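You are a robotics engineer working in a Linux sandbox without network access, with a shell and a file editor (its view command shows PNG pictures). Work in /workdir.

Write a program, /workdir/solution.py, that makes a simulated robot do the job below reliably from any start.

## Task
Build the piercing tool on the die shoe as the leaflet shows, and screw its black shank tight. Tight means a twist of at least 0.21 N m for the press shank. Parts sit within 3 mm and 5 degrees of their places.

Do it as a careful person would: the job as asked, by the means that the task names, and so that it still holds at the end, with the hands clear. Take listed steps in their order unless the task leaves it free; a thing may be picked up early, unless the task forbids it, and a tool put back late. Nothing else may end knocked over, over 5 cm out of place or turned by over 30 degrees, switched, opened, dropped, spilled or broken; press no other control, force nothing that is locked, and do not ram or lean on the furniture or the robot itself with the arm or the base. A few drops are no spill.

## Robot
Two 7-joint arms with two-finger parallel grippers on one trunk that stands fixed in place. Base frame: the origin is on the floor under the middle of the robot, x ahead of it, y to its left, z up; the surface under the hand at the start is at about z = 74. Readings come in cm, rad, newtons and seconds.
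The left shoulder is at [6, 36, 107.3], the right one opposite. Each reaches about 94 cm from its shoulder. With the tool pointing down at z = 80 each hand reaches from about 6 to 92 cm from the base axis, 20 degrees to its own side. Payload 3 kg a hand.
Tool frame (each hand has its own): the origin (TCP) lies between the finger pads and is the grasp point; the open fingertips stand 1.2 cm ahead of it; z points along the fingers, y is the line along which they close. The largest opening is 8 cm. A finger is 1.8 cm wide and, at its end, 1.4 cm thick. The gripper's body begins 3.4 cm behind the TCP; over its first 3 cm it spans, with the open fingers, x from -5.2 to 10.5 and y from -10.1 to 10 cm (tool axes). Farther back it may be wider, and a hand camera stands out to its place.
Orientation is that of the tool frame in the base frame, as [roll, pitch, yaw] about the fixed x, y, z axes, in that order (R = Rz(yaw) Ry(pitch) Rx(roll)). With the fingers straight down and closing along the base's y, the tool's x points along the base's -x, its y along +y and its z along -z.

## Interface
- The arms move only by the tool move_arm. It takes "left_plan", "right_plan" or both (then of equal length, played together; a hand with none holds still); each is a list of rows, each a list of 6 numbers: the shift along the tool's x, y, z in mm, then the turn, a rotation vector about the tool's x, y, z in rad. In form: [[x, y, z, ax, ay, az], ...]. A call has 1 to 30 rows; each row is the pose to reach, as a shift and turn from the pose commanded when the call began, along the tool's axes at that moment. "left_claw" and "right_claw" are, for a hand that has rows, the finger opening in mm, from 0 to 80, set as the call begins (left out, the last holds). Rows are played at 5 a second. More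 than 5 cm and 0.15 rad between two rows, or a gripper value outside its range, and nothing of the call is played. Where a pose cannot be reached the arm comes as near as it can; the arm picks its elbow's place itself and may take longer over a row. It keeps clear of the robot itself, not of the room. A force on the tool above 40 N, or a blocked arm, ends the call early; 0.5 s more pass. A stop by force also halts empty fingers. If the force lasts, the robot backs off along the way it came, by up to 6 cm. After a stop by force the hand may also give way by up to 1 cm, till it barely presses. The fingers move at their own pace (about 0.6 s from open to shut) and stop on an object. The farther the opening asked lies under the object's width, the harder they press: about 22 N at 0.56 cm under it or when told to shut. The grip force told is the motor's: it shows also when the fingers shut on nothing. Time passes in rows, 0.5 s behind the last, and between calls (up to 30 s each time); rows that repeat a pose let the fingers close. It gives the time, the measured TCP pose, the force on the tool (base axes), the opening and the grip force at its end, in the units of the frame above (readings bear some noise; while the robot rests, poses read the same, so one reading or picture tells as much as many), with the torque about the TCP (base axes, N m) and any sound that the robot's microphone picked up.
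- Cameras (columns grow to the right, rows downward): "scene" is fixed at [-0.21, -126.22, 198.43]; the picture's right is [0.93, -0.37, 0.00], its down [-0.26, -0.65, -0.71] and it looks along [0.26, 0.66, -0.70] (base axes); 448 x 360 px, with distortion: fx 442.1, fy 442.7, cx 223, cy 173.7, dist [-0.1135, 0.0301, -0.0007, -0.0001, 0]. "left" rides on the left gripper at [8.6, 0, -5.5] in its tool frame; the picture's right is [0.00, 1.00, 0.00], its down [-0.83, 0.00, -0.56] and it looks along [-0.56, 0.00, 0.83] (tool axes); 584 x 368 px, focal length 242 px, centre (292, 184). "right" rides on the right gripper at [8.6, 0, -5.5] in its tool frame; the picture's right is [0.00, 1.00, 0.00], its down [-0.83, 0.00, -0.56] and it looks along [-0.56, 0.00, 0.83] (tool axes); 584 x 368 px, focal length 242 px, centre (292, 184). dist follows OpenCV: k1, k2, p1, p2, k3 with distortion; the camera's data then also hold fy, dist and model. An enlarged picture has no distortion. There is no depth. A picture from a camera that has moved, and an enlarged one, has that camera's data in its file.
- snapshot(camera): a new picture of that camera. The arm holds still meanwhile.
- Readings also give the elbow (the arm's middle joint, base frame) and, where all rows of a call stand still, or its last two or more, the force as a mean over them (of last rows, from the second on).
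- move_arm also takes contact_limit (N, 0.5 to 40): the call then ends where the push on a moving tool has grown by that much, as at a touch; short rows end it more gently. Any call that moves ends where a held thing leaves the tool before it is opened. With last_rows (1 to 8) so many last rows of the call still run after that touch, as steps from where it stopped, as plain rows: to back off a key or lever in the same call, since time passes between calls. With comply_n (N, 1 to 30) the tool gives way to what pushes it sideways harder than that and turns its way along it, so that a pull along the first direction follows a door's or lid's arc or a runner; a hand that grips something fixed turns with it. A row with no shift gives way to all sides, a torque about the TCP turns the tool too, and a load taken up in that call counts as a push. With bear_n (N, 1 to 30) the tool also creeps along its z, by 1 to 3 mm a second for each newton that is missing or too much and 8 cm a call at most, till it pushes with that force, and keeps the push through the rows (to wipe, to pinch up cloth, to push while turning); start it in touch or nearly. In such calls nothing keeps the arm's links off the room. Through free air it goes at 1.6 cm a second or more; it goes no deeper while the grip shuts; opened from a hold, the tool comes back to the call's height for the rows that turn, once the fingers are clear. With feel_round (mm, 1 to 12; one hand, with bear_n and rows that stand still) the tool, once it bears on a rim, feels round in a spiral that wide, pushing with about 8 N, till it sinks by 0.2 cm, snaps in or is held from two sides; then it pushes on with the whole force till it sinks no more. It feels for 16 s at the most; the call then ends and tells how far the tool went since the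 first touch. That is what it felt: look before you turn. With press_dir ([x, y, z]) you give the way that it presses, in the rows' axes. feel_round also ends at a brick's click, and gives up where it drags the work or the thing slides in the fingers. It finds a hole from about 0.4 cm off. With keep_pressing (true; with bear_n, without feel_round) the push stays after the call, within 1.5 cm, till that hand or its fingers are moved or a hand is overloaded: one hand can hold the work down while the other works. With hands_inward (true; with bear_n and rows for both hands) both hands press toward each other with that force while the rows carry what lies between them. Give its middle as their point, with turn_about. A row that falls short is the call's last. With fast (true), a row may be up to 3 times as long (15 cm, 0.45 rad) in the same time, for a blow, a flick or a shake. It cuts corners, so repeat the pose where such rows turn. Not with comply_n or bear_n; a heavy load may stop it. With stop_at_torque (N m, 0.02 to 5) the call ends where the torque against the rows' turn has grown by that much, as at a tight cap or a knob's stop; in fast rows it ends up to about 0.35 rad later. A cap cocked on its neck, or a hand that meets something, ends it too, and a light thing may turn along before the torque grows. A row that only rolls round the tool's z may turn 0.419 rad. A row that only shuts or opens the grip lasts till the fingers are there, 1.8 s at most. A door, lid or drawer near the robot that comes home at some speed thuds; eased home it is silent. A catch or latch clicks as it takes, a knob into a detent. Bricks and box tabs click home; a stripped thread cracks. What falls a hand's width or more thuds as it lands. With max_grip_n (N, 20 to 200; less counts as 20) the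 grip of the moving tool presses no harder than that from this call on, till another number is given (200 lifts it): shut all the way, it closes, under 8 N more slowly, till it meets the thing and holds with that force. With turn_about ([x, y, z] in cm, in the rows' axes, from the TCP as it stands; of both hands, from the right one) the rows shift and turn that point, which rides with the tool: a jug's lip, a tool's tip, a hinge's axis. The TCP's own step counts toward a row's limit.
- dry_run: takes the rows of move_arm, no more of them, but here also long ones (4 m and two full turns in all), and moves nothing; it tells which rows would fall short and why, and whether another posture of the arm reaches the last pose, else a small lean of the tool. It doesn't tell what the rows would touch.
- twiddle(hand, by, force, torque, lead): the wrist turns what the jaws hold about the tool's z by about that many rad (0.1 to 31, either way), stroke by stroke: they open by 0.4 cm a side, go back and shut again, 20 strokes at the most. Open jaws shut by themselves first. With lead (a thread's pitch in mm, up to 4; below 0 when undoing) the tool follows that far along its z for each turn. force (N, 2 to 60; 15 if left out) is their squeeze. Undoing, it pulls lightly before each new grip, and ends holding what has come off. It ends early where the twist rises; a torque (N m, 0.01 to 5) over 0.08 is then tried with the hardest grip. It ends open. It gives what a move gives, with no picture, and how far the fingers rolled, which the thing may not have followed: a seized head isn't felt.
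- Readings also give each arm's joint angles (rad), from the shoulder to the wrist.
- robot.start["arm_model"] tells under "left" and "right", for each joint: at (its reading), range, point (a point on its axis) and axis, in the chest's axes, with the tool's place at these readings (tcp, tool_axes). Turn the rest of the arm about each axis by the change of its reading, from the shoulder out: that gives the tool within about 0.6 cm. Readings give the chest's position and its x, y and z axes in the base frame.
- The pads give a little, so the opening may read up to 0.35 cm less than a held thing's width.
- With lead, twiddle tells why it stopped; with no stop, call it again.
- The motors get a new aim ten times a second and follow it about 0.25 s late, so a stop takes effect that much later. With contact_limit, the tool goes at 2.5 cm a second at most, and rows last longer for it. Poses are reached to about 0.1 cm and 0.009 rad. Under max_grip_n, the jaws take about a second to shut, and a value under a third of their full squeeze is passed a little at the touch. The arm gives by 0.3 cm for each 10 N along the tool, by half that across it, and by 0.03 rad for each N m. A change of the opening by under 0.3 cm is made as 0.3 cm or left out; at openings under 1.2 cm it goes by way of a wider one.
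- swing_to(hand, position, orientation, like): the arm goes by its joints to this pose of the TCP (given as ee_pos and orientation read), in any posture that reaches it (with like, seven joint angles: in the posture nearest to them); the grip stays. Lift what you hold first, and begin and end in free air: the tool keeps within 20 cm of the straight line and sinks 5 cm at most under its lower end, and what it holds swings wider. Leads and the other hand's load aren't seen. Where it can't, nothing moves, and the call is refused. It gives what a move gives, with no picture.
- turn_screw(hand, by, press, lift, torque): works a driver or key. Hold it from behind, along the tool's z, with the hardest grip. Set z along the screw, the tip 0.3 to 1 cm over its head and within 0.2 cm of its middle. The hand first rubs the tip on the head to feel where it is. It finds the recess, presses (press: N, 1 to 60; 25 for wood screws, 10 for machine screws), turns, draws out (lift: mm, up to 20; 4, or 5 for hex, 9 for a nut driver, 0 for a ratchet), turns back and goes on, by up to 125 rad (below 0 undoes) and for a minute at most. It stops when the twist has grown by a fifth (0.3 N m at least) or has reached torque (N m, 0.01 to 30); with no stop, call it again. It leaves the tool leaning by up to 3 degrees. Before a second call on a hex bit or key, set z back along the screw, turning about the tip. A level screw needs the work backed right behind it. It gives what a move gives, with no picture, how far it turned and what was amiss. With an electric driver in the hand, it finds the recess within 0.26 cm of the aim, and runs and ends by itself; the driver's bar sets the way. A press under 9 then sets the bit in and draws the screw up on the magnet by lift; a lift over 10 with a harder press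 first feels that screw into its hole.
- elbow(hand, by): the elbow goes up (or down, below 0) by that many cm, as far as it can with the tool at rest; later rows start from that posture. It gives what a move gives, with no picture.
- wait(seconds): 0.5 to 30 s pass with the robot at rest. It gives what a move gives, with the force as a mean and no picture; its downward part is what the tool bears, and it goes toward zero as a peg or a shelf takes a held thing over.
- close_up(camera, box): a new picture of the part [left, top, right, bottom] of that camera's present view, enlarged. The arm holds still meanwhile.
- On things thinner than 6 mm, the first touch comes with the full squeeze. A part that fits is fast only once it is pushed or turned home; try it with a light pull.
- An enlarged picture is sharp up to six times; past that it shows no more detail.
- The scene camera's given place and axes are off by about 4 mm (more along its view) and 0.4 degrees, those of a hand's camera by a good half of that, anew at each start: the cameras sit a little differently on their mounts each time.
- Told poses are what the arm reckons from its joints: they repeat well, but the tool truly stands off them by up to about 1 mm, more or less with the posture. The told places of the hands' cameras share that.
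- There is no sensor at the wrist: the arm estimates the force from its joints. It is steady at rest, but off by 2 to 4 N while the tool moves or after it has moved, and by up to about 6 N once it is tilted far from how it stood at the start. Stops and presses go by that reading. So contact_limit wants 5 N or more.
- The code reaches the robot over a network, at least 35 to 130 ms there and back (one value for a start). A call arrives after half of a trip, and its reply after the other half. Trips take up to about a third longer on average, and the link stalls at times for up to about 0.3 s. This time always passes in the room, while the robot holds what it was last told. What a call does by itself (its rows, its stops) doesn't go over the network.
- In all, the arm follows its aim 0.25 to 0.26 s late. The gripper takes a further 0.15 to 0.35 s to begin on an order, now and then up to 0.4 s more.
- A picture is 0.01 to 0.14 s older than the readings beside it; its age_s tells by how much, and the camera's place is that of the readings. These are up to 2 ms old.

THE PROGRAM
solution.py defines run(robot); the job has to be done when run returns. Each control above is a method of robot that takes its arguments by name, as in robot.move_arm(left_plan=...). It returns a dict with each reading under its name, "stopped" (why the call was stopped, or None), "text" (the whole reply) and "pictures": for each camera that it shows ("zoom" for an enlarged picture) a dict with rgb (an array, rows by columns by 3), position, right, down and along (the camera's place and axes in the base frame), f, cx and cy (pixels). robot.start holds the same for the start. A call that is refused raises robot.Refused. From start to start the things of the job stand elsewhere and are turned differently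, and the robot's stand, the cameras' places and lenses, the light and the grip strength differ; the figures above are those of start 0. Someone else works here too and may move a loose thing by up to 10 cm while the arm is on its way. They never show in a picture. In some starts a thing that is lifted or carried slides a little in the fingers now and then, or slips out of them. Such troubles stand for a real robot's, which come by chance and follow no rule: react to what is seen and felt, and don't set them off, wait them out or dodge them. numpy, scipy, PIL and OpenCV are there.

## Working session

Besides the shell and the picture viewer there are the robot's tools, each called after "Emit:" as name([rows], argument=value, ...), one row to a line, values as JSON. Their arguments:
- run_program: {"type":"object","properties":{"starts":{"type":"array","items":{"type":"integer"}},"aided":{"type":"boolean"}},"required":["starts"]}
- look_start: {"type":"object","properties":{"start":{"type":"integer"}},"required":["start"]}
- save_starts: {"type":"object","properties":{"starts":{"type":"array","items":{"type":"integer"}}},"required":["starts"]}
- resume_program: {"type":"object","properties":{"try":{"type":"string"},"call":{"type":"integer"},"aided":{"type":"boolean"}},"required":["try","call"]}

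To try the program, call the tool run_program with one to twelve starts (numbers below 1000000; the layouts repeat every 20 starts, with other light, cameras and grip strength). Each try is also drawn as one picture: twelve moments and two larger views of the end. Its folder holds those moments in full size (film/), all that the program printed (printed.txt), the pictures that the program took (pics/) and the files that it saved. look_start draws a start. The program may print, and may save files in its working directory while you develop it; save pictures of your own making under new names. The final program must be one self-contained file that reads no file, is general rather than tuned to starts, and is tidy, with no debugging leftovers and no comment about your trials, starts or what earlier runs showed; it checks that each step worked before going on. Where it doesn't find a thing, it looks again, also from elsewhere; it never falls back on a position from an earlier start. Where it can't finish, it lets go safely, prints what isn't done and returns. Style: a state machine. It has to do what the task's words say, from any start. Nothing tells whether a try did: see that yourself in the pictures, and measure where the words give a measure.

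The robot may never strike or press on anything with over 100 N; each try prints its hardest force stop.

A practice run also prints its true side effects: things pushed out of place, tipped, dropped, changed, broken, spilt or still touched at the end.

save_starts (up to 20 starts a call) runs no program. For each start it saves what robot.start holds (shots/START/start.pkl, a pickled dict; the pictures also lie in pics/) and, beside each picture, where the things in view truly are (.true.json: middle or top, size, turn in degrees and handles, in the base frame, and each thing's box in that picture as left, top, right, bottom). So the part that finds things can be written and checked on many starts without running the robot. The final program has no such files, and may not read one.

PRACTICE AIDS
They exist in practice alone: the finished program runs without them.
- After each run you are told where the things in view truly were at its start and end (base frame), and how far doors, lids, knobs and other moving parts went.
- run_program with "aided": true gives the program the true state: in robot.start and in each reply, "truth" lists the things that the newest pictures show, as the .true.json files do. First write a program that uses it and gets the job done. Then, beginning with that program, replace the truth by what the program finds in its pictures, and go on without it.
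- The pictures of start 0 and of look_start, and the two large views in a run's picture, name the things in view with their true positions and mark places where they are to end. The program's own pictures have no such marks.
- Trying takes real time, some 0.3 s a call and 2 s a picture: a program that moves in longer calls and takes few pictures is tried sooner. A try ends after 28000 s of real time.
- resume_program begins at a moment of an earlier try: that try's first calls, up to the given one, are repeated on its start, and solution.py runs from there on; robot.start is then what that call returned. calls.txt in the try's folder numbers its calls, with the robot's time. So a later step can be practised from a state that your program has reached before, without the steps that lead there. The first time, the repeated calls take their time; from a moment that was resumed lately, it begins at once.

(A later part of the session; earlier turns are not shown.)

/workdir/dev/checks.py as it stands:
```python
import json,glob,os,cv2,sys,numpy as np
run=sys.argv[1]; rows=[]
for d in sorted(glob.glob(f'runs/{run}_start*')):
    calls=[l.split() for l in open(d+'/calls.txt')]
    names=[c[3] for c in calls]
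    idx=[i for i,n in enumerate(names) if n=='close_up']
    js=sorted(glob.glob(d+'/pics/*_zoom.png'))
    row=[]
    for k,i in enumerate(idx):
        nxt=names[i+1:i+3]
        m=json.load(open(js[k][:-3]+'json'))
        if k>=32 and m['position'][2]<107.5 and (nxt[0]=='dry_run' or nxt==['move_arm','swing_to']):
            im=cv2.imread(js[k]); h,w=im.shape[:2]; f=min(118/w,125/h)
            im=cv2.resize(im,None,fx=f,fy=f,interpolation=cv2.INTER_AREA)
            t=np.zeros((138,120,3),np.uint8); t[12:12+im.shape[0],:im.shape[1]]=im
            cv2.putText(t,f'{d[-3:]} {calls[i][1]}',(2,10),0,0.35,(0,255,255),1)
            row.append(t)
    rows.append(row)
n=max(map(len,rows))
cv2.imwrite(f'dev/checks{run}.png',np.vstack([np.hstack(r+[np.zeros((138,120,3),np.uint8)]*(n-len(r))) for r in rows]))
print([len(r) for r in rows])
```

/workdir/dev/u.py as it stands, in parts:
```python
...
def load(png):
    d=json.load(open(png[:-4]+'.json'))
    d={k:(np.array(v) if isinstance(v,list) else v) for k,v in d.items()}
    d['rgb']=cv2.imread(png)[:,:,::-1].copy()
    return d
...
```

View /workdir/dev/checks052.png

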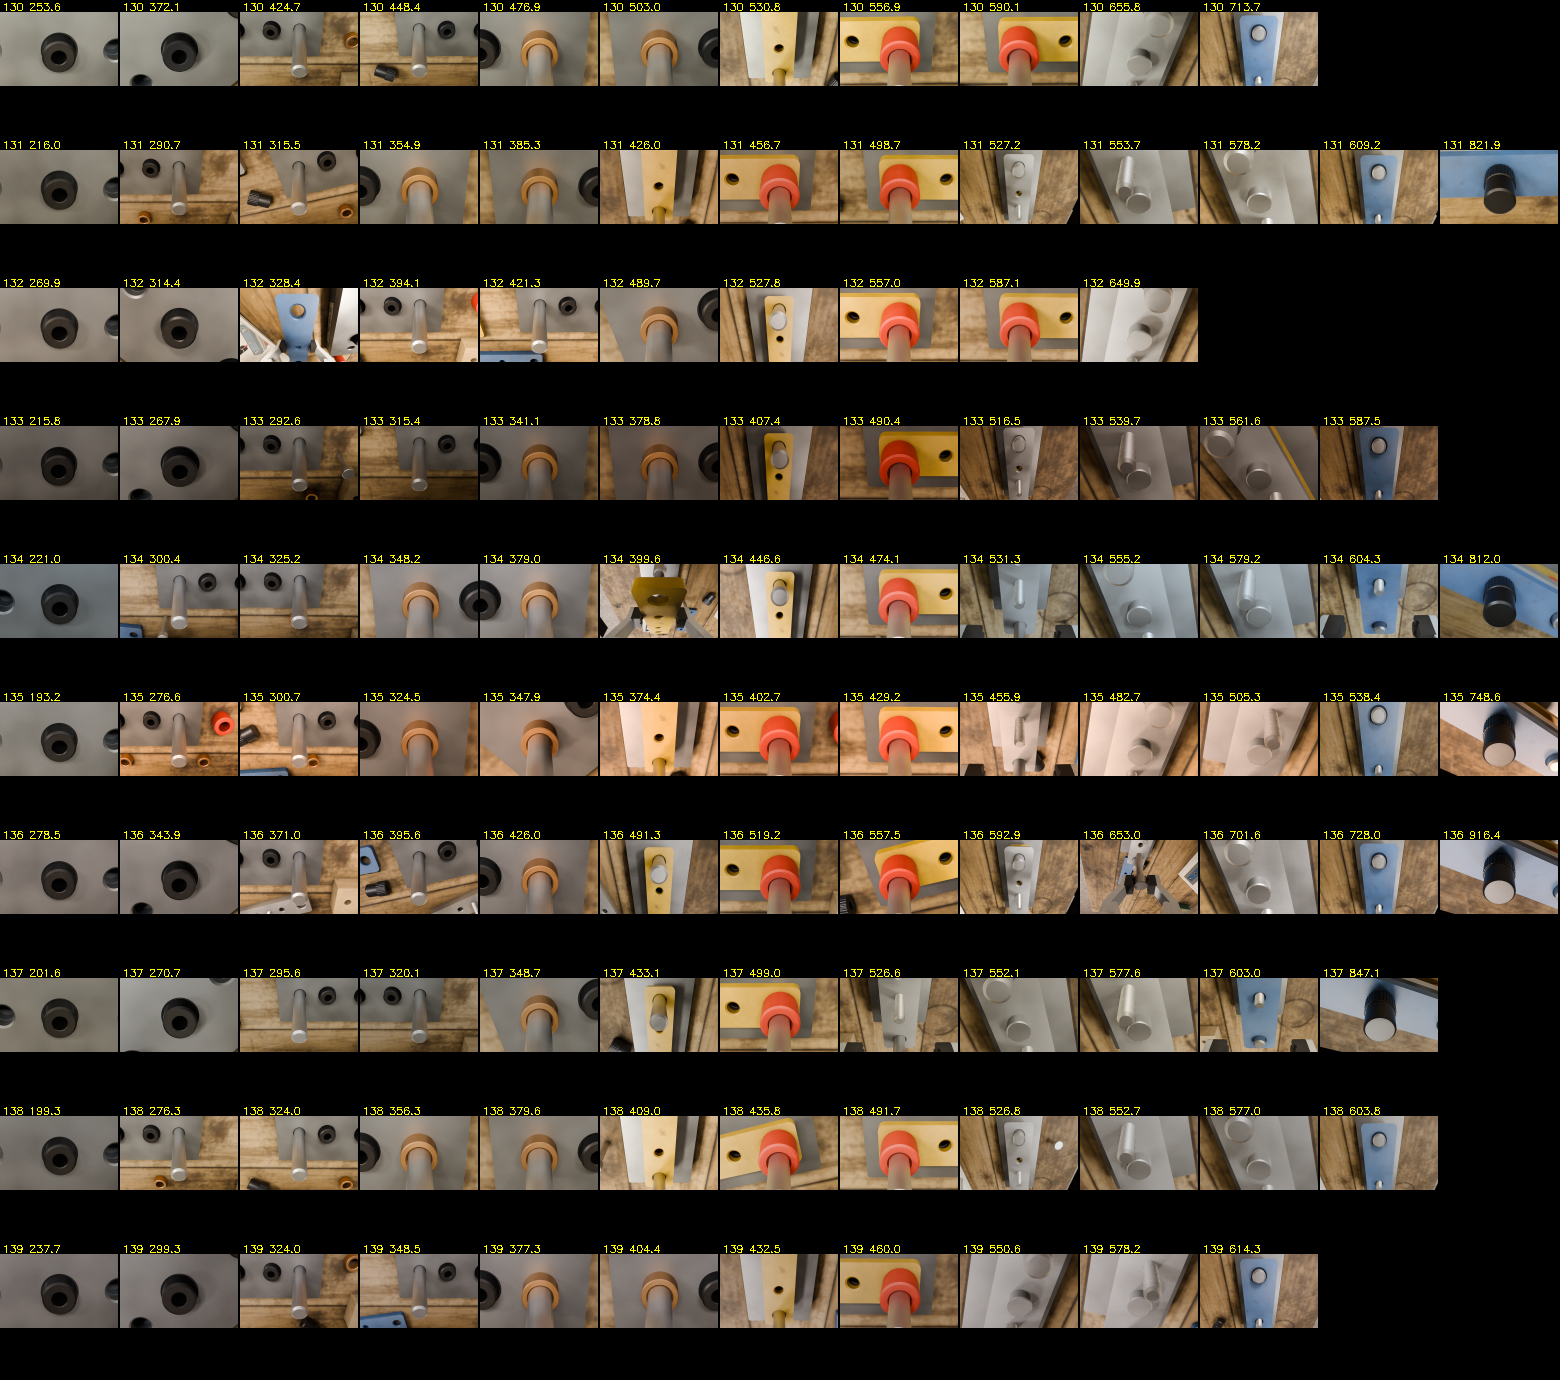

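Emit:
run_program(starts=[140,141,142,143,144,145,146,147,148,149])

```text
start 140: the program ran to its end; ended at 905 s after 465 calls; force stops 0; side effects: none; picture: runs/053_start140/film.png
truly, at the start (base frame, cm): guide pillar middle [45.6, 15.7, 80.8], turned -124.0 degrees; die button middle [23.7, 17.6, 75.2], turned 143.0 degrees; bronze pillar collar middle [25.9, -16.8, 74.8], turned 118.0 degrees; red rubber spring middle [55.8, 16.8, 75.5], turned 99.0 degrees; piercing punch middle [31.0, -6.5, 77.1], turned -14.0 degrees; guide pillar middle [42.9, 11.7, 80.8], turned -124.0 degrees; die button middle [60.0, 2.1, 75.2], turned -27.0 degrees; bronze pillar collar middle [37.4, 29.7, 74.8], turned -125.0 degrees; red rubber spring middle [26.9, 7.6, 75.5], turned -51.0 degrees; piercing punch middle [52.1, 27.1, 77.1], turned 173.0 degrees; yellow stripper plate middle [56.0, -10.5, 74.5], turned 107.0 degrees; punch plate middle [35.8, -40.0, 76.6], turned -71.0 degrees; blue top plate middle [54.7, -43.8, 74.6], turned 174.0 degrees; press shank middle [31.4, -18.2, 75.4], turned -101.0 degrees; pillar block middle [41.5, 9.7, 75.7], turned -124.0 degrees; die shoe middle [42.0, -15.0, 75.4], turned -90.0 degrees
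truly, at the end (base frame, cm): guide pillar middle [42.1, -8.0, 80.8], turned 150.0 degrees; red rubber spring middle [42.1, -8.0, 80.9], turned 136.0 degrees; guide pillar middle [41.9, -22.0, 80.8], turned -60.0 degrees; die button middle [42.0, -17.8, 76.8], turned -12.0 degrees; bronze pillar collar middle [42.0, -22.0, 77.6], turned -80.0 degrees; red rubber spring middle [41.9, -22.1, 80.9], turned -160.0 degrees; piercing punch middle [41.9, -17.8, 81.7], turned 157.0 degrees; yellow stripper plate middle [42.0, -15.0, 78.9], turned 89.0 degrees; punch plate middle [42.0, -15.0, 85.0], turned -91.0 degrees; blue top plate middle [42.0, -15.0, 85.5], turned -91.0 degrees; press shank middle [42.0, -15.0, 88.1], turned 140.0 degrees

start 141: the program ran to its end; ended at 756 s after 407 calls; force stops 0; side effects: none; picture: runs/053_start141/film.png
truly, at the start (base frame, cm): guide pillar middle [59.1, 38.6, 80.8], turned -95.0 degrees; die button middle [38.6, 9.1, 75.2], turned 3.0 degrees; bronze pillar collar middle [42.6, 22.7, 74.8], turned -50.0 degrees; red rubber spring middle [67.9, 29.7, 75.5], turned -161.0 degrees; piercing punch middle [42.2, 33.9, 77.1], turned -88.0 degrees; guide pillar middle [58.6, 33.8, 80.8], turned -95.0 degrees; die button middle [34.1, 11.6, 75.2], turned 19.0 degrees; bronze pillar collar middle [32.3, 21.4, 74.8], turned -89.0 degrees; red rubber spring middle [34.5, 30.4, 75.5], turned 134.0 degrees; piercing punch middle [40.5, 44.7, 77.1], turned 66.0 degrees; yellow stripper plate middle [33.9, -14.7, 74.5], turned 70.0 degrees; punch plate middle [44.0, -23.0, 76.6], turned -94.0 degrees; blue top plate middle [58.6, -30.9, 74.6], turned -148.0 degrees; press shank middle [57.1,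 -10.1, 75.4], turned -59.0 degrees; die shoe middle [47.0, 5.0, 75.4], turned -90.0 degrees; pillar block middle [58.4, 31.4, 75.7], turned -95.0 degrees
truly, at the end (base frame, cm): guide pillar middle [46.9, -2.0, 80.8], turned -60.0 degrees; bronze pillar collar middle [47.0, 12.0, 77.6], turned 11.0 degrees; red rubber spring middle [47.1, 12.0, 80.9], turned -147.0 degrees; guide pillar middle [47.1, 12.0, 80.8], turned -30.0 degrees; red rubber spring middle [46.9, -2.1, 80.9], turned 60.0 degrees; yellow stripper plate middle [47.0, 5.0, 78.9], turned 89.0 degrees; punch plate middle [47.0, 4.9, 85.0], turned -91.0 degrees; blue top plate middle [47.0, 5.0, 85.5], turned -91.0 degrees; press shank middle [47.0, 4.9, 88.1], turned -60.0 degrees

start 142: the program ran to its end; ended at 784 s after 422 calls; force stops 0; side effects: none; picture: runs/053_start142/film.png
truly, at the start (base frame, cm): guide pillar middle [61.1, 32.0, 80.8], turned -88.0 degrees; die button middle [34.2, 28.4, 75.2], turned 28.0 degrees; bronze pillar collar middle [36.1, 5.0, 74.8], turned -49.0 degrees; red rubber spring middle [49.1, 19.4, 75.5], turned -140.0 degrees; piercing punch middle [58.3, 5.0, 77.1], turned -117.0 degrees; guide pillar middle [61.2, 27.2, 80.8], turned -88.0 degrees; die button middle [47.4, 33.9, 75.2], turned -85.0 degrees; bronze pillar collar middle [54.3, 34.6, 74.8], turned -83.0 degrees; red rubber spring middle [46.2, 27.8, 75.5], turned -129.0 degrees; piercing punch middle [40.0, 20.8, 77.1], turned -164.0 degrees; yellow stripper plate middle [34.1, -26.1, 74.5], turned 104.0 degrees; punch plate middle [44.6, -22.0, 76.6], turned -77.0 degrees; blue top plate middle [52.5, -25.0, 74.6], turned -90.0 degrees; press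 shank middle [60.5, -30.5, 75.4], turned 58.0 degrees; leaflet middle [76.9, 2.6, 87.3], turned -91.0 degrees; die shoe middle [47.0, 0.0, 75.4], turned -90.0 degrees
truly, at the end (base frame, cm): guide pillar middle [47.0, -7.0, 80.8], turned -45.0 degrees; red rubber spring middle [47.1, 7.0, 80.9], turned -75.0 degrees; piercing punch middle [47.0, -2.9, 81.7], turned -43.0 degrees; guide pillar middle [47.0, 7.0, 80.8], turned -30.0 degrees; die button middle [47.0, -2.8, 76.8], turned -70.0 degrees; bronze pillar collar middle [47.0, 7.0, 77.6], turned -69.0 degrees; red rubber spring middle [46.9, -7.1, 80.9], turned -54.0 degrees; piercing punch middle [47.0, 2.7, 81.7], turned -149.0 degrees; yellow stripper plate middle [47.0, -0.1, 78.9], turned 90.0 degrees; punch plate middle [47.0, -0.1, 85.0], turned -90.0 degrees; blue top plate middle [47.0, -0.1, 85.5], turned -91.0 degrees; press shank middle [47.0, -0.1, 88.1], turned 51.0 degrees

start 143: the program ran to its end; ended at 910 s after 503 calls; force stops 0; side effects: none; picture: runs/053_start143/film.png
truly, at the start (base frame, cm): guide pillar middle [56.7, 32.6, 80.8], turned -100.0 degrees; die button middle [28.2, -12.0, 75.2], turned -94.0 degrees; bronze pillar collar middle [54.1, 1.8, 74.8], turned 149.0 degrees; red rubber spring middle [31.5, 6.2, 75.5], turned -45.0 degrees; piercing punch middle [47.7, 10.6, 77.1], turned 60.0 degrees; guide pillar middle [55.9, 27.9, 80.8], turned -100.0 degrees; die button middle [30.4, -1.9, 75.2], turned 127.0 degrees; bronze pillar collar middle [36.6, 25.6, 74.8], turned -15.0 degrees; piercing punch middle [39.6, 12.5, 77.1], turned 115.0 degrees; yellow stripper plate middle [29.5, -26.8, 74.5], turned -90.0 degrees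; punch plate middle [45.2, -41.8, 76.6], turned 122.0 degrees; blue top plate middle [57.4, -23.3, 74.6], turned 11.0 degrees; press shank middle [42.8, -21.3, 75.4], turned 80.0 degrees; pillar block middle [55.5, 25.5, 75.7], turned -100.0 degrees; leaflet middle [72.6, 6.1, 87.3], turned -91.0 degrees; die shoe middle [42.0, -5.0, 75.4], turned -90.0 degrees
truly, at the end (base frame, cm): guide pillar middle [41.9, -12.0, 80.8], turned -45.0 degrees; bronze pillar collar middle [42.0, 2.0, 77.6], turned -174.0 degrees; red rubber spring middle [42.0, 2.1, 80.9], turned -30.0 degrees; piercing punch middle [41.9, -2.2, 81.7], turned 45.0 degrees; guide pillar middle [42.0, 2.0, 80.8], turned -30.0 degrees; bronze pillar collar middle [42.0, -12.0, 77.6], turned 52.0 degrees; red rubber spring middle [41.9, -12.0, 80.9], turned 9.0 degrees; piercing punch middle [41.9, -7.8, 81.7], turned 55.0 degrees; yellow stripper plate middle [42.0, -5.0, 78.9], turned -90.0 degrees; punch plate middle [41.9, -5.0, 85.0], turned 90.0 degrees; blue top plate middle [41.9, -5.0, 85.5], turned 90.0 degrees; press shank middle [41.9, -5.0, 88.1], turned -81.0 degrees

start 144: the program ran to its end; ended at 1532 s after 776 calls; force stops 0; side effects: none; picture: runs/053_start144/film.png
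truly, at the start (base frame, cm): guide pillar middle [50.0, 23.7, 80.8], turned -113.0 degrees; die button middle [60.3, 0.7, 75.2], turned -113.0 degrees; bronze pillar collar middle [52.9, 32.9, 74.8], turned 11.0 degrees; red rubber spring middle [26.9, 9.8, 75.5], turned -114.0 degrees; piercing punch middle [28.2, 22.6, 77.1], turned -156.0 degrees; guide pillar middle [48.1, 19.3, 80.8], turned -113.0 degrees; die button middle [58.2, 33.7, 75.2], turned -119.0 degrees; bronze pillar collar middle [58.6, 7.3, 74.8], turned 36.0 degrees; red rubber spring middle [34.9, 33.2, 75.5], turned 21.0 degrees; piercing punch middle [43.9, 30.8, 77.1], turned -19.0 degrees; yellow stripper plate middle [43.0, -29.2, 74.5], turned -82.0 degrees; punch plate middle [54.9, -18.5, 76.6], turned -106.0 degrees; blue top plate middle [60.4, -33.7, 74.6], turned 180.0 degrees; press shank middle [26.5, -5.5, 75.4], turned -27.0 degrees; leaflet middle [75.1, 0.2, 87.3], turned -92.0 degrees; pillar block middle [47.1, 17.1, 75.7], turned -113.0 degrees
truly, at the end (base frame, cm): guide pillar middle [41.9, -12.0, 80.8], turned -61.0 degrees; die button middle [42.0, -2.2, 76.8], turned -123.0 degrees; bronze pillar collar middle [42.0, -12.0, 77.6], turned 131.0 degrees; red rubber spring middle [42.1, 2.0, 80.9], turned 134.0 degrees; guide pillar middle [42.1, 2.0, 80.8], turned -30.0 degrees; die button middle [42.0, -7.8, 76.8], turned -153.0 degrees; bronze pillar collar middle [42.0, 2.0, 77.6], turned 67.0 degrees; red rubber spring middle [41.9, -12.0, 80.9], turned -103.0 degrees; piercing punch middle [41.9, -7.8, 81.7], turned -36.0 degrees; yellow stripper plate middle [42.0, -5.0, 78.9], turned -91.0 degrees; punch plate middle [42.0, -5.1, 85.0], turned -91.0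 degrees; blue top plate middle [42.0, -5.0, 85.5], turned -91.0 degrees; press shank middle [42.0, -5.1, 88.1], turned -109.0 degrees

start 145: the program ran to its end; ended at 844 s after 451 calls; force stops 0; side effects: none; picture: runs/053_start145/film.png
truly, at the start (base frame, cm): guide pillar middle [62.8, 30.0, 80.8], turned -92.0 degrees; die button middle [60.5, 40.5, 75.2], turned 143.0 degrees; bronze pillar collar middle [77.1, 27.3, 74.8], turned 156.0 degrees; red rubber spring middle [44.2, 38.2, 75.5], turned 172.0 degrees; piercing punch middle [36.6, 22.0, 77.1], turned -61.0 degrees; guide pillar middle [62.6, 25.2, 80.8], turned -92.0 degrees; die button middle [43.2, -2.8, 75.2], turned -5.0 degrees; bronze pillar collar middle [53.9, 17.7, 74.8], turned -162.0 degrees; red rubber spring middle [53.1, 10.7, 75.5], turned 78.0 degrees; piercing punch middle [47.7, 13.1, 77.1], turned -164.0 degrees; yellow stripper plate middle [38.6, -28.9, 74.5], turned 74.0 degrees; punch plate middle [48.2, -29.8, 76.6], turned -98.0 degrees; blue top plate middle [63.0, -29.2, 74.6], turned 131.0 degrees; press shank middle [42.2, -12.8, 75.4], turned -143.0 degrees; die shoe middle [52.0, -5.0, 75.4], turned -90.0 degrees; leaflet middle [85.1, -11.8, 87.3], turned -82.0 degrees
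truly, at the end (base frame, cm): guide pillar middle [51.9, -12.0, 80.8], turned -46.0 degrees; die button middle [52.0, -7.8, 76.8], turned 146.0 degrees; bronze pillar collar middle [52.0, 2.0, 77.6], turned -174.0 degrees; red rubber spring middle [52.1, 2.0, 80.9], turned -140.0 degrees; piercing punch middle [52.1, -2.2, 81.7], turned -92.0 degrees; guide pillar middle [52.1, 2.0, 80.8], turned -30.0 degrees; die button middle [52.0, -2.2, 76.8], turned -13.0 degrees; bronze pillar collar middle [52.0, -12.0, 77.6], turned -10.0 degrees; red rubber spring middle [51.9, -12.0, 80.9], turned 134.0 degrees; piercing punch middle [51.9, -7.8, 81.7], turned -166.0 degrees; yellow stripper plate middle [52.0, -5.0, 78.9], turned 89.0 degrees; punch plate middle [52.0, -5.0, 85.0], turned -91.0 degrees; blue top plate middle [52.0, -5.0, 85.5], turned 88.0 degrees; press shank middle [52.0, -5.0, 88.1], turned -176.0 degrees

start 146: the program ran to its end; ended at 858 s after 450 calls; force stops 0; side effects: none; picture: runs/053_start146/film.png
truly, at the start (base frame, cm): guide pillar middle [60.7, 31.0, 80.8], turned -78.0 degrees; die button middle [64.4, 8.4, 75.2], turned -51.0 degrees; bronze pillar collar middle [68.4, -13.5, 74.8], turned -115.0 degrees; red rubber spring middle [48.0, 28.0, 75.5], turned -19.0 degrees; piercing punch middle [71.1, 15.1, 77.1], turned 55.0 degrees; guide pillar middle [61.7, 26.3, 80.8], turned -78.0 degrees; die button middle [38.8, 14.3, 75.2], turned 150.0 degrees; bronze pillar collar middle [38.3, 29.1, 74.8], turned 81.0 degrees; red rubber spring middle [46.3, 33.9, 75.5], turned 37.0 degrees; piercing punch middle [42.8, 28.5, 77.1], turned -138.0 degrees; yellow stripper plate middle [37.5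, -31.8, 74.5], turned -98.0 degrees; punch plate middle [45.0, -32.3, 76.6], turned -92.0 degrees; blue top plate middle [58.8, -38.4, 74.6], turned -170.0 degrees; press shank middle [69.2, 8.5, 75.4], turned -85.0 degrees; leaflet middle [83.7, -10.0, 87.3], turned -91.0 degrees; die shoe middle [52.0, -5.0, 75.4], turned -90.0 degrees
truly, at the end (base frame, cm): guide pillar middle [52.1, 2.0, 80.8], turned -27.0 degrees; die button middle [52.1, -7.8, 76.8], turned -94.0 degrees; bronze pillar collar middle [52.0, 2.0, 77.6], turned -130.0 degrees; red rubber spring middle [52.1, 2.0, 80.9], turned 13.0 degrees; piercing punch middle [51.9, -7.8, 81.7], turned 38.0 degrees; guide pillar middle [51.9, -12.0, 80.8], turned -30.0 degrees; die button middle [52.0, -2.2, 76.8], turned -135.0 degrees; bronze pillar collar middle [52.0, -12.0, 77.6], turned -83.0 degrees; red rubber spring middle [51.9, -12.0, 80.9], turned 107.0 degrees; piercing punch middle [52.1, -2.2, 81.7], turned -155.0 degrees; yellow stripper plate middle [52.0, -5.0, 78.9], turned -91.0 degrees; punch plate middle [52.0, -5.0, 85.0], turned -92.0 degrees; blue top plate middle [52.0, -5.0, 85.5], turned -92.0 degrees; press shank middle [52.0, -5.0, 88.1], turned -39.0 degrees

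start 147: the program ran to its end; ended at 825 s after 466 calls; force stops 0; side effects: none; picture: runs/053_start147/film.png
truly, at the start (base frame, cm): guide pillar middle [58.5, 39.4, 80.8], turned -89.0 degrees; die button middle [48.1, 34.8, 75.2], turned -95.0 degrees; bronze pillar collar middle [40.0, 19.4, 74.8], turned 174.0 degrees; red rubber spring middle [32.8, 28.6, 75.5], turned -130.0 degrees; piercing punch middle [52.1, 19.7, 77.1], turned 81.0 degrees; guide pillar middle [58.6, 34.7, 80.8], turned -89.0 degrees; die button middle [57.4, 50.2, 75.2], turned -2.0 degrees; bronze pillar collar middle [31.7, 15.0, 74.8], turned 75.0 degrees; red rubber spring middle [60.1, 13.8, 75.5], turned 114.0 degrees; piercing punch middle [34.9, 36.9, 77.1], turned -74.0 degrees; yellow stripper plate middle [34.0, 0.4, 74.5], turned -92.0 degrees; punch plate middle [57.6, -20.1, 76.6], turned 89.0 degrees; blue top plate middle [39.2, -28.0, 74.6], turned 130.0 degrees; press shank middle [40.1, -13.6, 75.4], turned 90.0 degrees; pillar block middle [58.7, 32.3, 75.7], turned -89.0 degrees; die shoe middle [47.0, 5.0, 75.4], turned -90.0 degrees
truly, at the end (base frame, cm): guide pillar middle [46.9, -2.0, 80.8], turned -44.0 degrees; die button middle [47.0, 2.2, 76.8], turned -110.0 degrees; bronze pillar collar middle [47.0, 12.0, 77.6], turned -128.0 degrees; red rubber spring middle [46.9, -2.1, 80.9], turned 125.0 degrees; piercing punch middle [47.1, 7.7, 81.7], turned 93.0 degrees; guide pillar middle [47.1, 12.0, 80.8], turned -30.0 degrees; die button middle [47.1, 7.8, 76.8], turned 30.0 degrees; bronze pillar collar middle [47.0, -2.0, 77.6], turned 165.0 degrees; red rubber spring middle [47.1, 12.0, 80.9], turned 129.0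 degrees; piercing punch middle [46.9, 2.2, 81.7], turned -121.0 degrees; yellow stripper plate middle [47.0, 5.0, 78.9], turned -91.0 degrees; punch plate middle [47.0, 5.0, 85.0], turned 88.0 degrees; blue top plate middle [46.9, 5.0, 85.5], turned 88.0 degrees; press shank middle [47.0, 5.0, 88.1], turned 55.0 degrees

start 148: the program ran to its end; ended at 934 s after 509 calls; force stops 0; side effects: none; picture: runs/053_start148/film.png
truly, at the start (base frame, cm): guide pillar middle [68.5, 23.1, 80.8], turned -87.0 degrees; die button middle [44.0, -19.4, 75.2], turned -24.0 degrees; bronze pillar collar middle [72.0, -7.4, 74.8], turned -91.0 degrees; red rubber spring middle [68.9, 32.7, 75.5], turned -3.0 degrees; piercing punch middle [58.9, 12.2, 77.1], turned 39.0 degrees; guide pillar middle [68.8, 18.3, 80.8], turned -87.0 degrees; die button middle [49.6, 24.8, 75.2], turned -11.0 degrees; bronze pillar collar middle [43.8, -9.6, 74.8], turned -26.0 degrees; red rubber spring middle [69.7, 2.5, 75.5], turned -128.0 degrees; piercing punch middle [40.9, 6.7, 77.1], turned 176.0 degrees; yellow stripper plate middle [44.9, -35.4, 74.5], turned 90.0 degrees; punch plate middle [52.0, -39.5, 76.6], turned -98.0 degrees; blue top plate middle [63.5, -36.0, 74.6], turned -99.0 degrees; press shank middle [73.0, -27.9, 75.4], turned 132.0 degrees; pillar block middle [68.9, 15.9, 75.7], turned -87.0 degrees; die shoe middle [57.0, -10.0, 75.4], turned -90.0 degrees
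truly, at the end (base frame, cm): guide pillar middle [57.1, -3.0, 80.8], turned -30.0 degrees; bronze pillar collar middle [57.0, -17.0, 77.6], turned -136.0 degrees; red rubber spring middle [57.1, -3.0, 80.9], turned 45.0 degrees; piercing punch middle [57.0, -12.8, 81.7], turned 22.0 degrees; guide pillar middle [56.9, -17.0, 80.8], turned -30.0 degrees; die button middle [57.1, -12.8, 76.8], turned -1.0 degrees; red rubber spring middle [56.9, -17.1, 80.9], turned 156.0 degrees; piercing punch middle [57.1, -7.3, 81.7], turned 160.0 degrees; yellow stripper plate middle [57.0, -10.1, 78.9], turned 89.0 degrees; punch plate middle [57.0, -10.0, 85.0], turned -91.0 degrees; blue top plate middle [57.0, -10.0, 85.5], turned -91.0 degrees; press shank middle [57.0, -10.0, 88.1], turned 35.0 degrees

start 149: the program ran to its end; ended at 1252 s after 669 calls; force stops 0; side effects: none; picture: runs/053_start149/film.png
truly, at the start (base frame, cm): guide pillar middle [65.8, 27.2, 80.8], turned -81.0 degrees; die button middle [70.4, 1.1, 75.2], turned 80.0 degrees; bronze pillar collar middle [77.1, 4.7, 74.8], turned -131.0 degrees; red rubber spring middle [75.2, 17.7, 75.5], turned -164.0 degrees; piercing punch middle [80.4, 36.8, 77.1], turned 41.0 degrees; guide pillar middle [66.6, 22.5, 80.8], turned -81.0 degrees; die button middle [52.2, 5.2, 75.2], turned 80.0 degrees; bronze pillar collar middle [57.2, 17.3, 74.8], turned 177.0 degrees; red rubber spring middle [48.4, 18.3, 75.5], turned -94.0 degrees; piercing punch middle [49.5, 34.7, 77.1], turned 74.0 degrees; yellow stripper plate middle [51.0, -15.7, 74.5], turned 107.0 degrees; punch plate middle [55.8, -41.1, 76.6], turned 118.0 degrees; blue top plate middle [73.0, -31.8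, 74.6], turned 126.0 degrees; press shank middle [54.0, -28.5, 75.4], turned -179.0 degrees; die shoe middle [62.0, -5.0, 75.4], turned -90.0 degrees; pillar block middle [67.0, 20.1, 75.7], turned -81.0 degrees
truly, at the end (base frame, cm): guide pillar middle [61.9, -12.0, 80.8], turned 1.0 degrees; die button middle [62.0, -7.7, 76.8], turned 123.0 degrees; bronze pillar collar middle [62.0, -12.0, 77.6], turned -116.0 degrees; red rubber spring middle [61.9, -12.1, 80.9], turned -166.0 degrees; piercing punch middle [61.9, -7.8, 81.7], turned -25.0 degrees; guide pillar middle [62.1, 2.0, 80.8], turned -30.0 degrees; die button middle [62.0, -2.2, 76.8], turned 121.0 degrees; bronze pillar collar middle [62.0, 2.0, 77.6], turned -120.0 degrees; red rubber spring middle [62.1, 2.0, 80.9], turned -48.0 degrees; piercing punch middle [62.0, -2.2, 81.7], turned 42.0 degrees; yellow stripper plate middle [62.0, -5.0, 78.9], turned 89.0 degrees; punch plate middle [62.0, -5.0, 85.0], turned 88.0 degrees; blue top plate middle [62.0, -5.0, 85.5], turned 88.0 degrees; press shank middle [62.0, -5.0, 88.1], turned 63.0 degrees
```

```bash
cd /workdir && cat runs/053_start*/printed.txt | head; python3 dev/checks.py 053; python3 - <<'E'
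import json,glob,os,re
for s in range(140,150):
    d=f'runs/053_start{s}'
    calls=[l.split() for l in open(d+'/calls.txt')]
    cu=[c for c in calls if c[3]=='close_up']
    js=sorted(glob.glob(d+'/pics/*_zoom.json'))
    groups=[]
    for i,(c,j) in enumerate(zip(cu,js)):
        m=json.load(open(j))
        if m['position'][2]>107.5 and i>=32:
            if groups and i-groups[-1][-1][0]==1: groups[-1].append((i,c[1],os.path.basename(j)[:3],m['position']))
            else: groups.append([(i,c[1],os.path.basename(j)[:3],m['position'])])
    print(s,len(cu),len(js),sum(c[3]=='twiddle' for c in calls),[(g[0][1],g[0][2],len(g)) for g in groups])
E
```

```text
[11, 9, 12, 12, 10, 11, 9, 13, 13, 9]
140 120 120 3 [('121.3', '078', 9), ('329.7', '212', 3)]
141 105 105 3 [('115.1', '077', 3)]
142 108 108 3 [('118.3', '077', 6)]
143 125 125 3 [('112.6', '076', 9), ('402.6', '274', 3)]
144 242 242 3 [('114.7', '076', 33), ('721.8', '491', 57), ('1057.2', '649', 9), ('1115.3', '679', 36)]
145 118 118 3 [('124.0', '077', 9), ('515.2', '340', 3)]
146 114 114 3 [('111.6', '076', 6), ('414.9', '312', 3)]
147 119 119 3 [('115.7', '076', 6), ('526.8', '379', 3), ('545.6', '396', 3)]
148 135 135 3 [('120.9', '078', 6), ('329.6', '224', 3), ('517.5', '355', 3), ('545.5', '377', 3)]
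149 168 168 3 [('122.2', '078', 6), ('225.2', '151', 3), ('389.7', '239', 6), ('469.8', '292', 6), ('523.6', '323', 6), ('568.9', '354', 6), ('896.3', '580', 6), ('1038.9', '662', 6)]
```

View /workdir/dev/checks053.png

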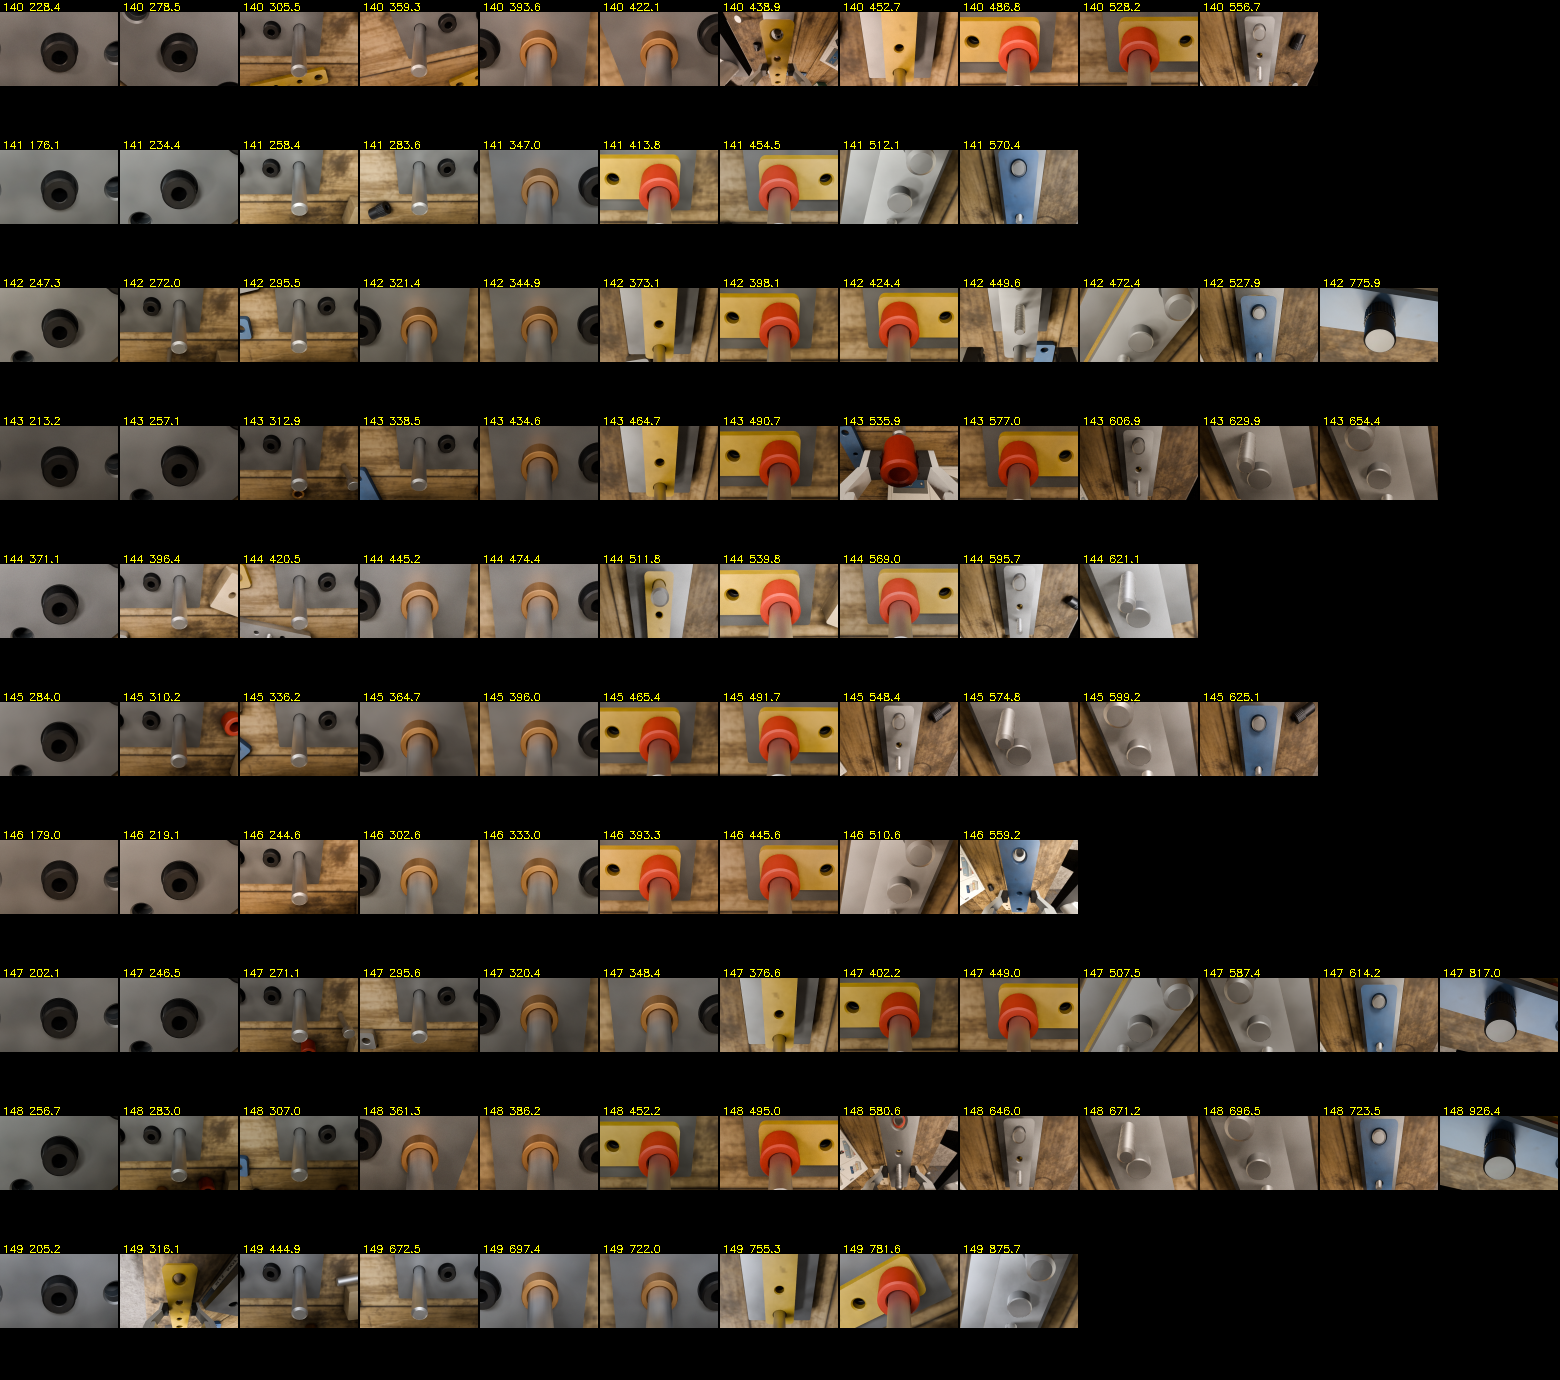

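```bash
cd /workdir && cat > dev/events.py <<'E'
import json,glob,os,cv2,sys,numpy as np
run=sys.argv[1]; rows=[]
for s in sys.argv[3:]:
    d=f'runs/{run}_start{s}'
    calls=[l.split() for l in open(d+'/calls.txt')]
    cu=[c for c in calls if c[3]=='close_up']
    js=sorted(glob.glob(d+'/pics/*_zoom.png'))
    wide=[json.load(open(j[:-3]+'json'))['position'][2]>107.5 for j in js]
    for i in range(34,len(js)):
        if wide[i] and not wide[i-1] and float(cu[i][1])>135:
            e=i
            while e<len(js) and wide[e]: e+=1
            row=[]
            for k in [i-2,i-1,i,i+1,e-2,e-1,e,e+1]:
                im=cv2.imread(js[k]); h,w=im.shape[:2]; f=min(230/w,150/h)
                im=cv2.resize(im,None,fx=f,fy=f,interpolation=cv2.INTER_AREA)
                t=np.zeros((166,232,3),np.uint8); t[15:15+im.shape[0],:im.shape[1]]=im
                cv2.putText(t,f'{s} #{cu[k][0]} {cu[k][1]}s',(2,12),0,0.45,(0,255,255),1)
                row.append(t)
            rows.append(np.hstack(row))
            c=int(cu[i][0]); p=int(cu[i-1][0])
            print(s,cu[i][1],' '.join(x[3][0] for x in calls[p:c]))
cv2.imwrite(sys.argv[2],np.vstack(rows))
E
python3 dev/events.py 053 dev/ev053a.png 140 143 145 146 147 148; python3 dev/events.py 053 dev/ev053b.png 144 149
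```

```text
140 329.7 m m m m m m m m m c
143 402.6 m m m m m m m m m c
145 515.2 m m m m c
146 414.9 m m m m d m m m m m c
147 526.8 m m m m m m c
147 545.6 m m m m m m c
148 329.6 m m m m m c
148 517.5 m m m m m m m m c
148 545.5 m m m m m m m m c
144 721.8 m m m m m c
144 1057.2 m m m m c
144 1115.3 m m m m c
149 225.2 m m m m m s m c
149 389.7 m m m m d m m m m m m m c
149 469.8 m m m m c
149 523.6 m m m m c
149 568.9 m m m m c
149 896.3 m m m m m m m m c
149 1038.9 m m m m d m m m m m m c
```

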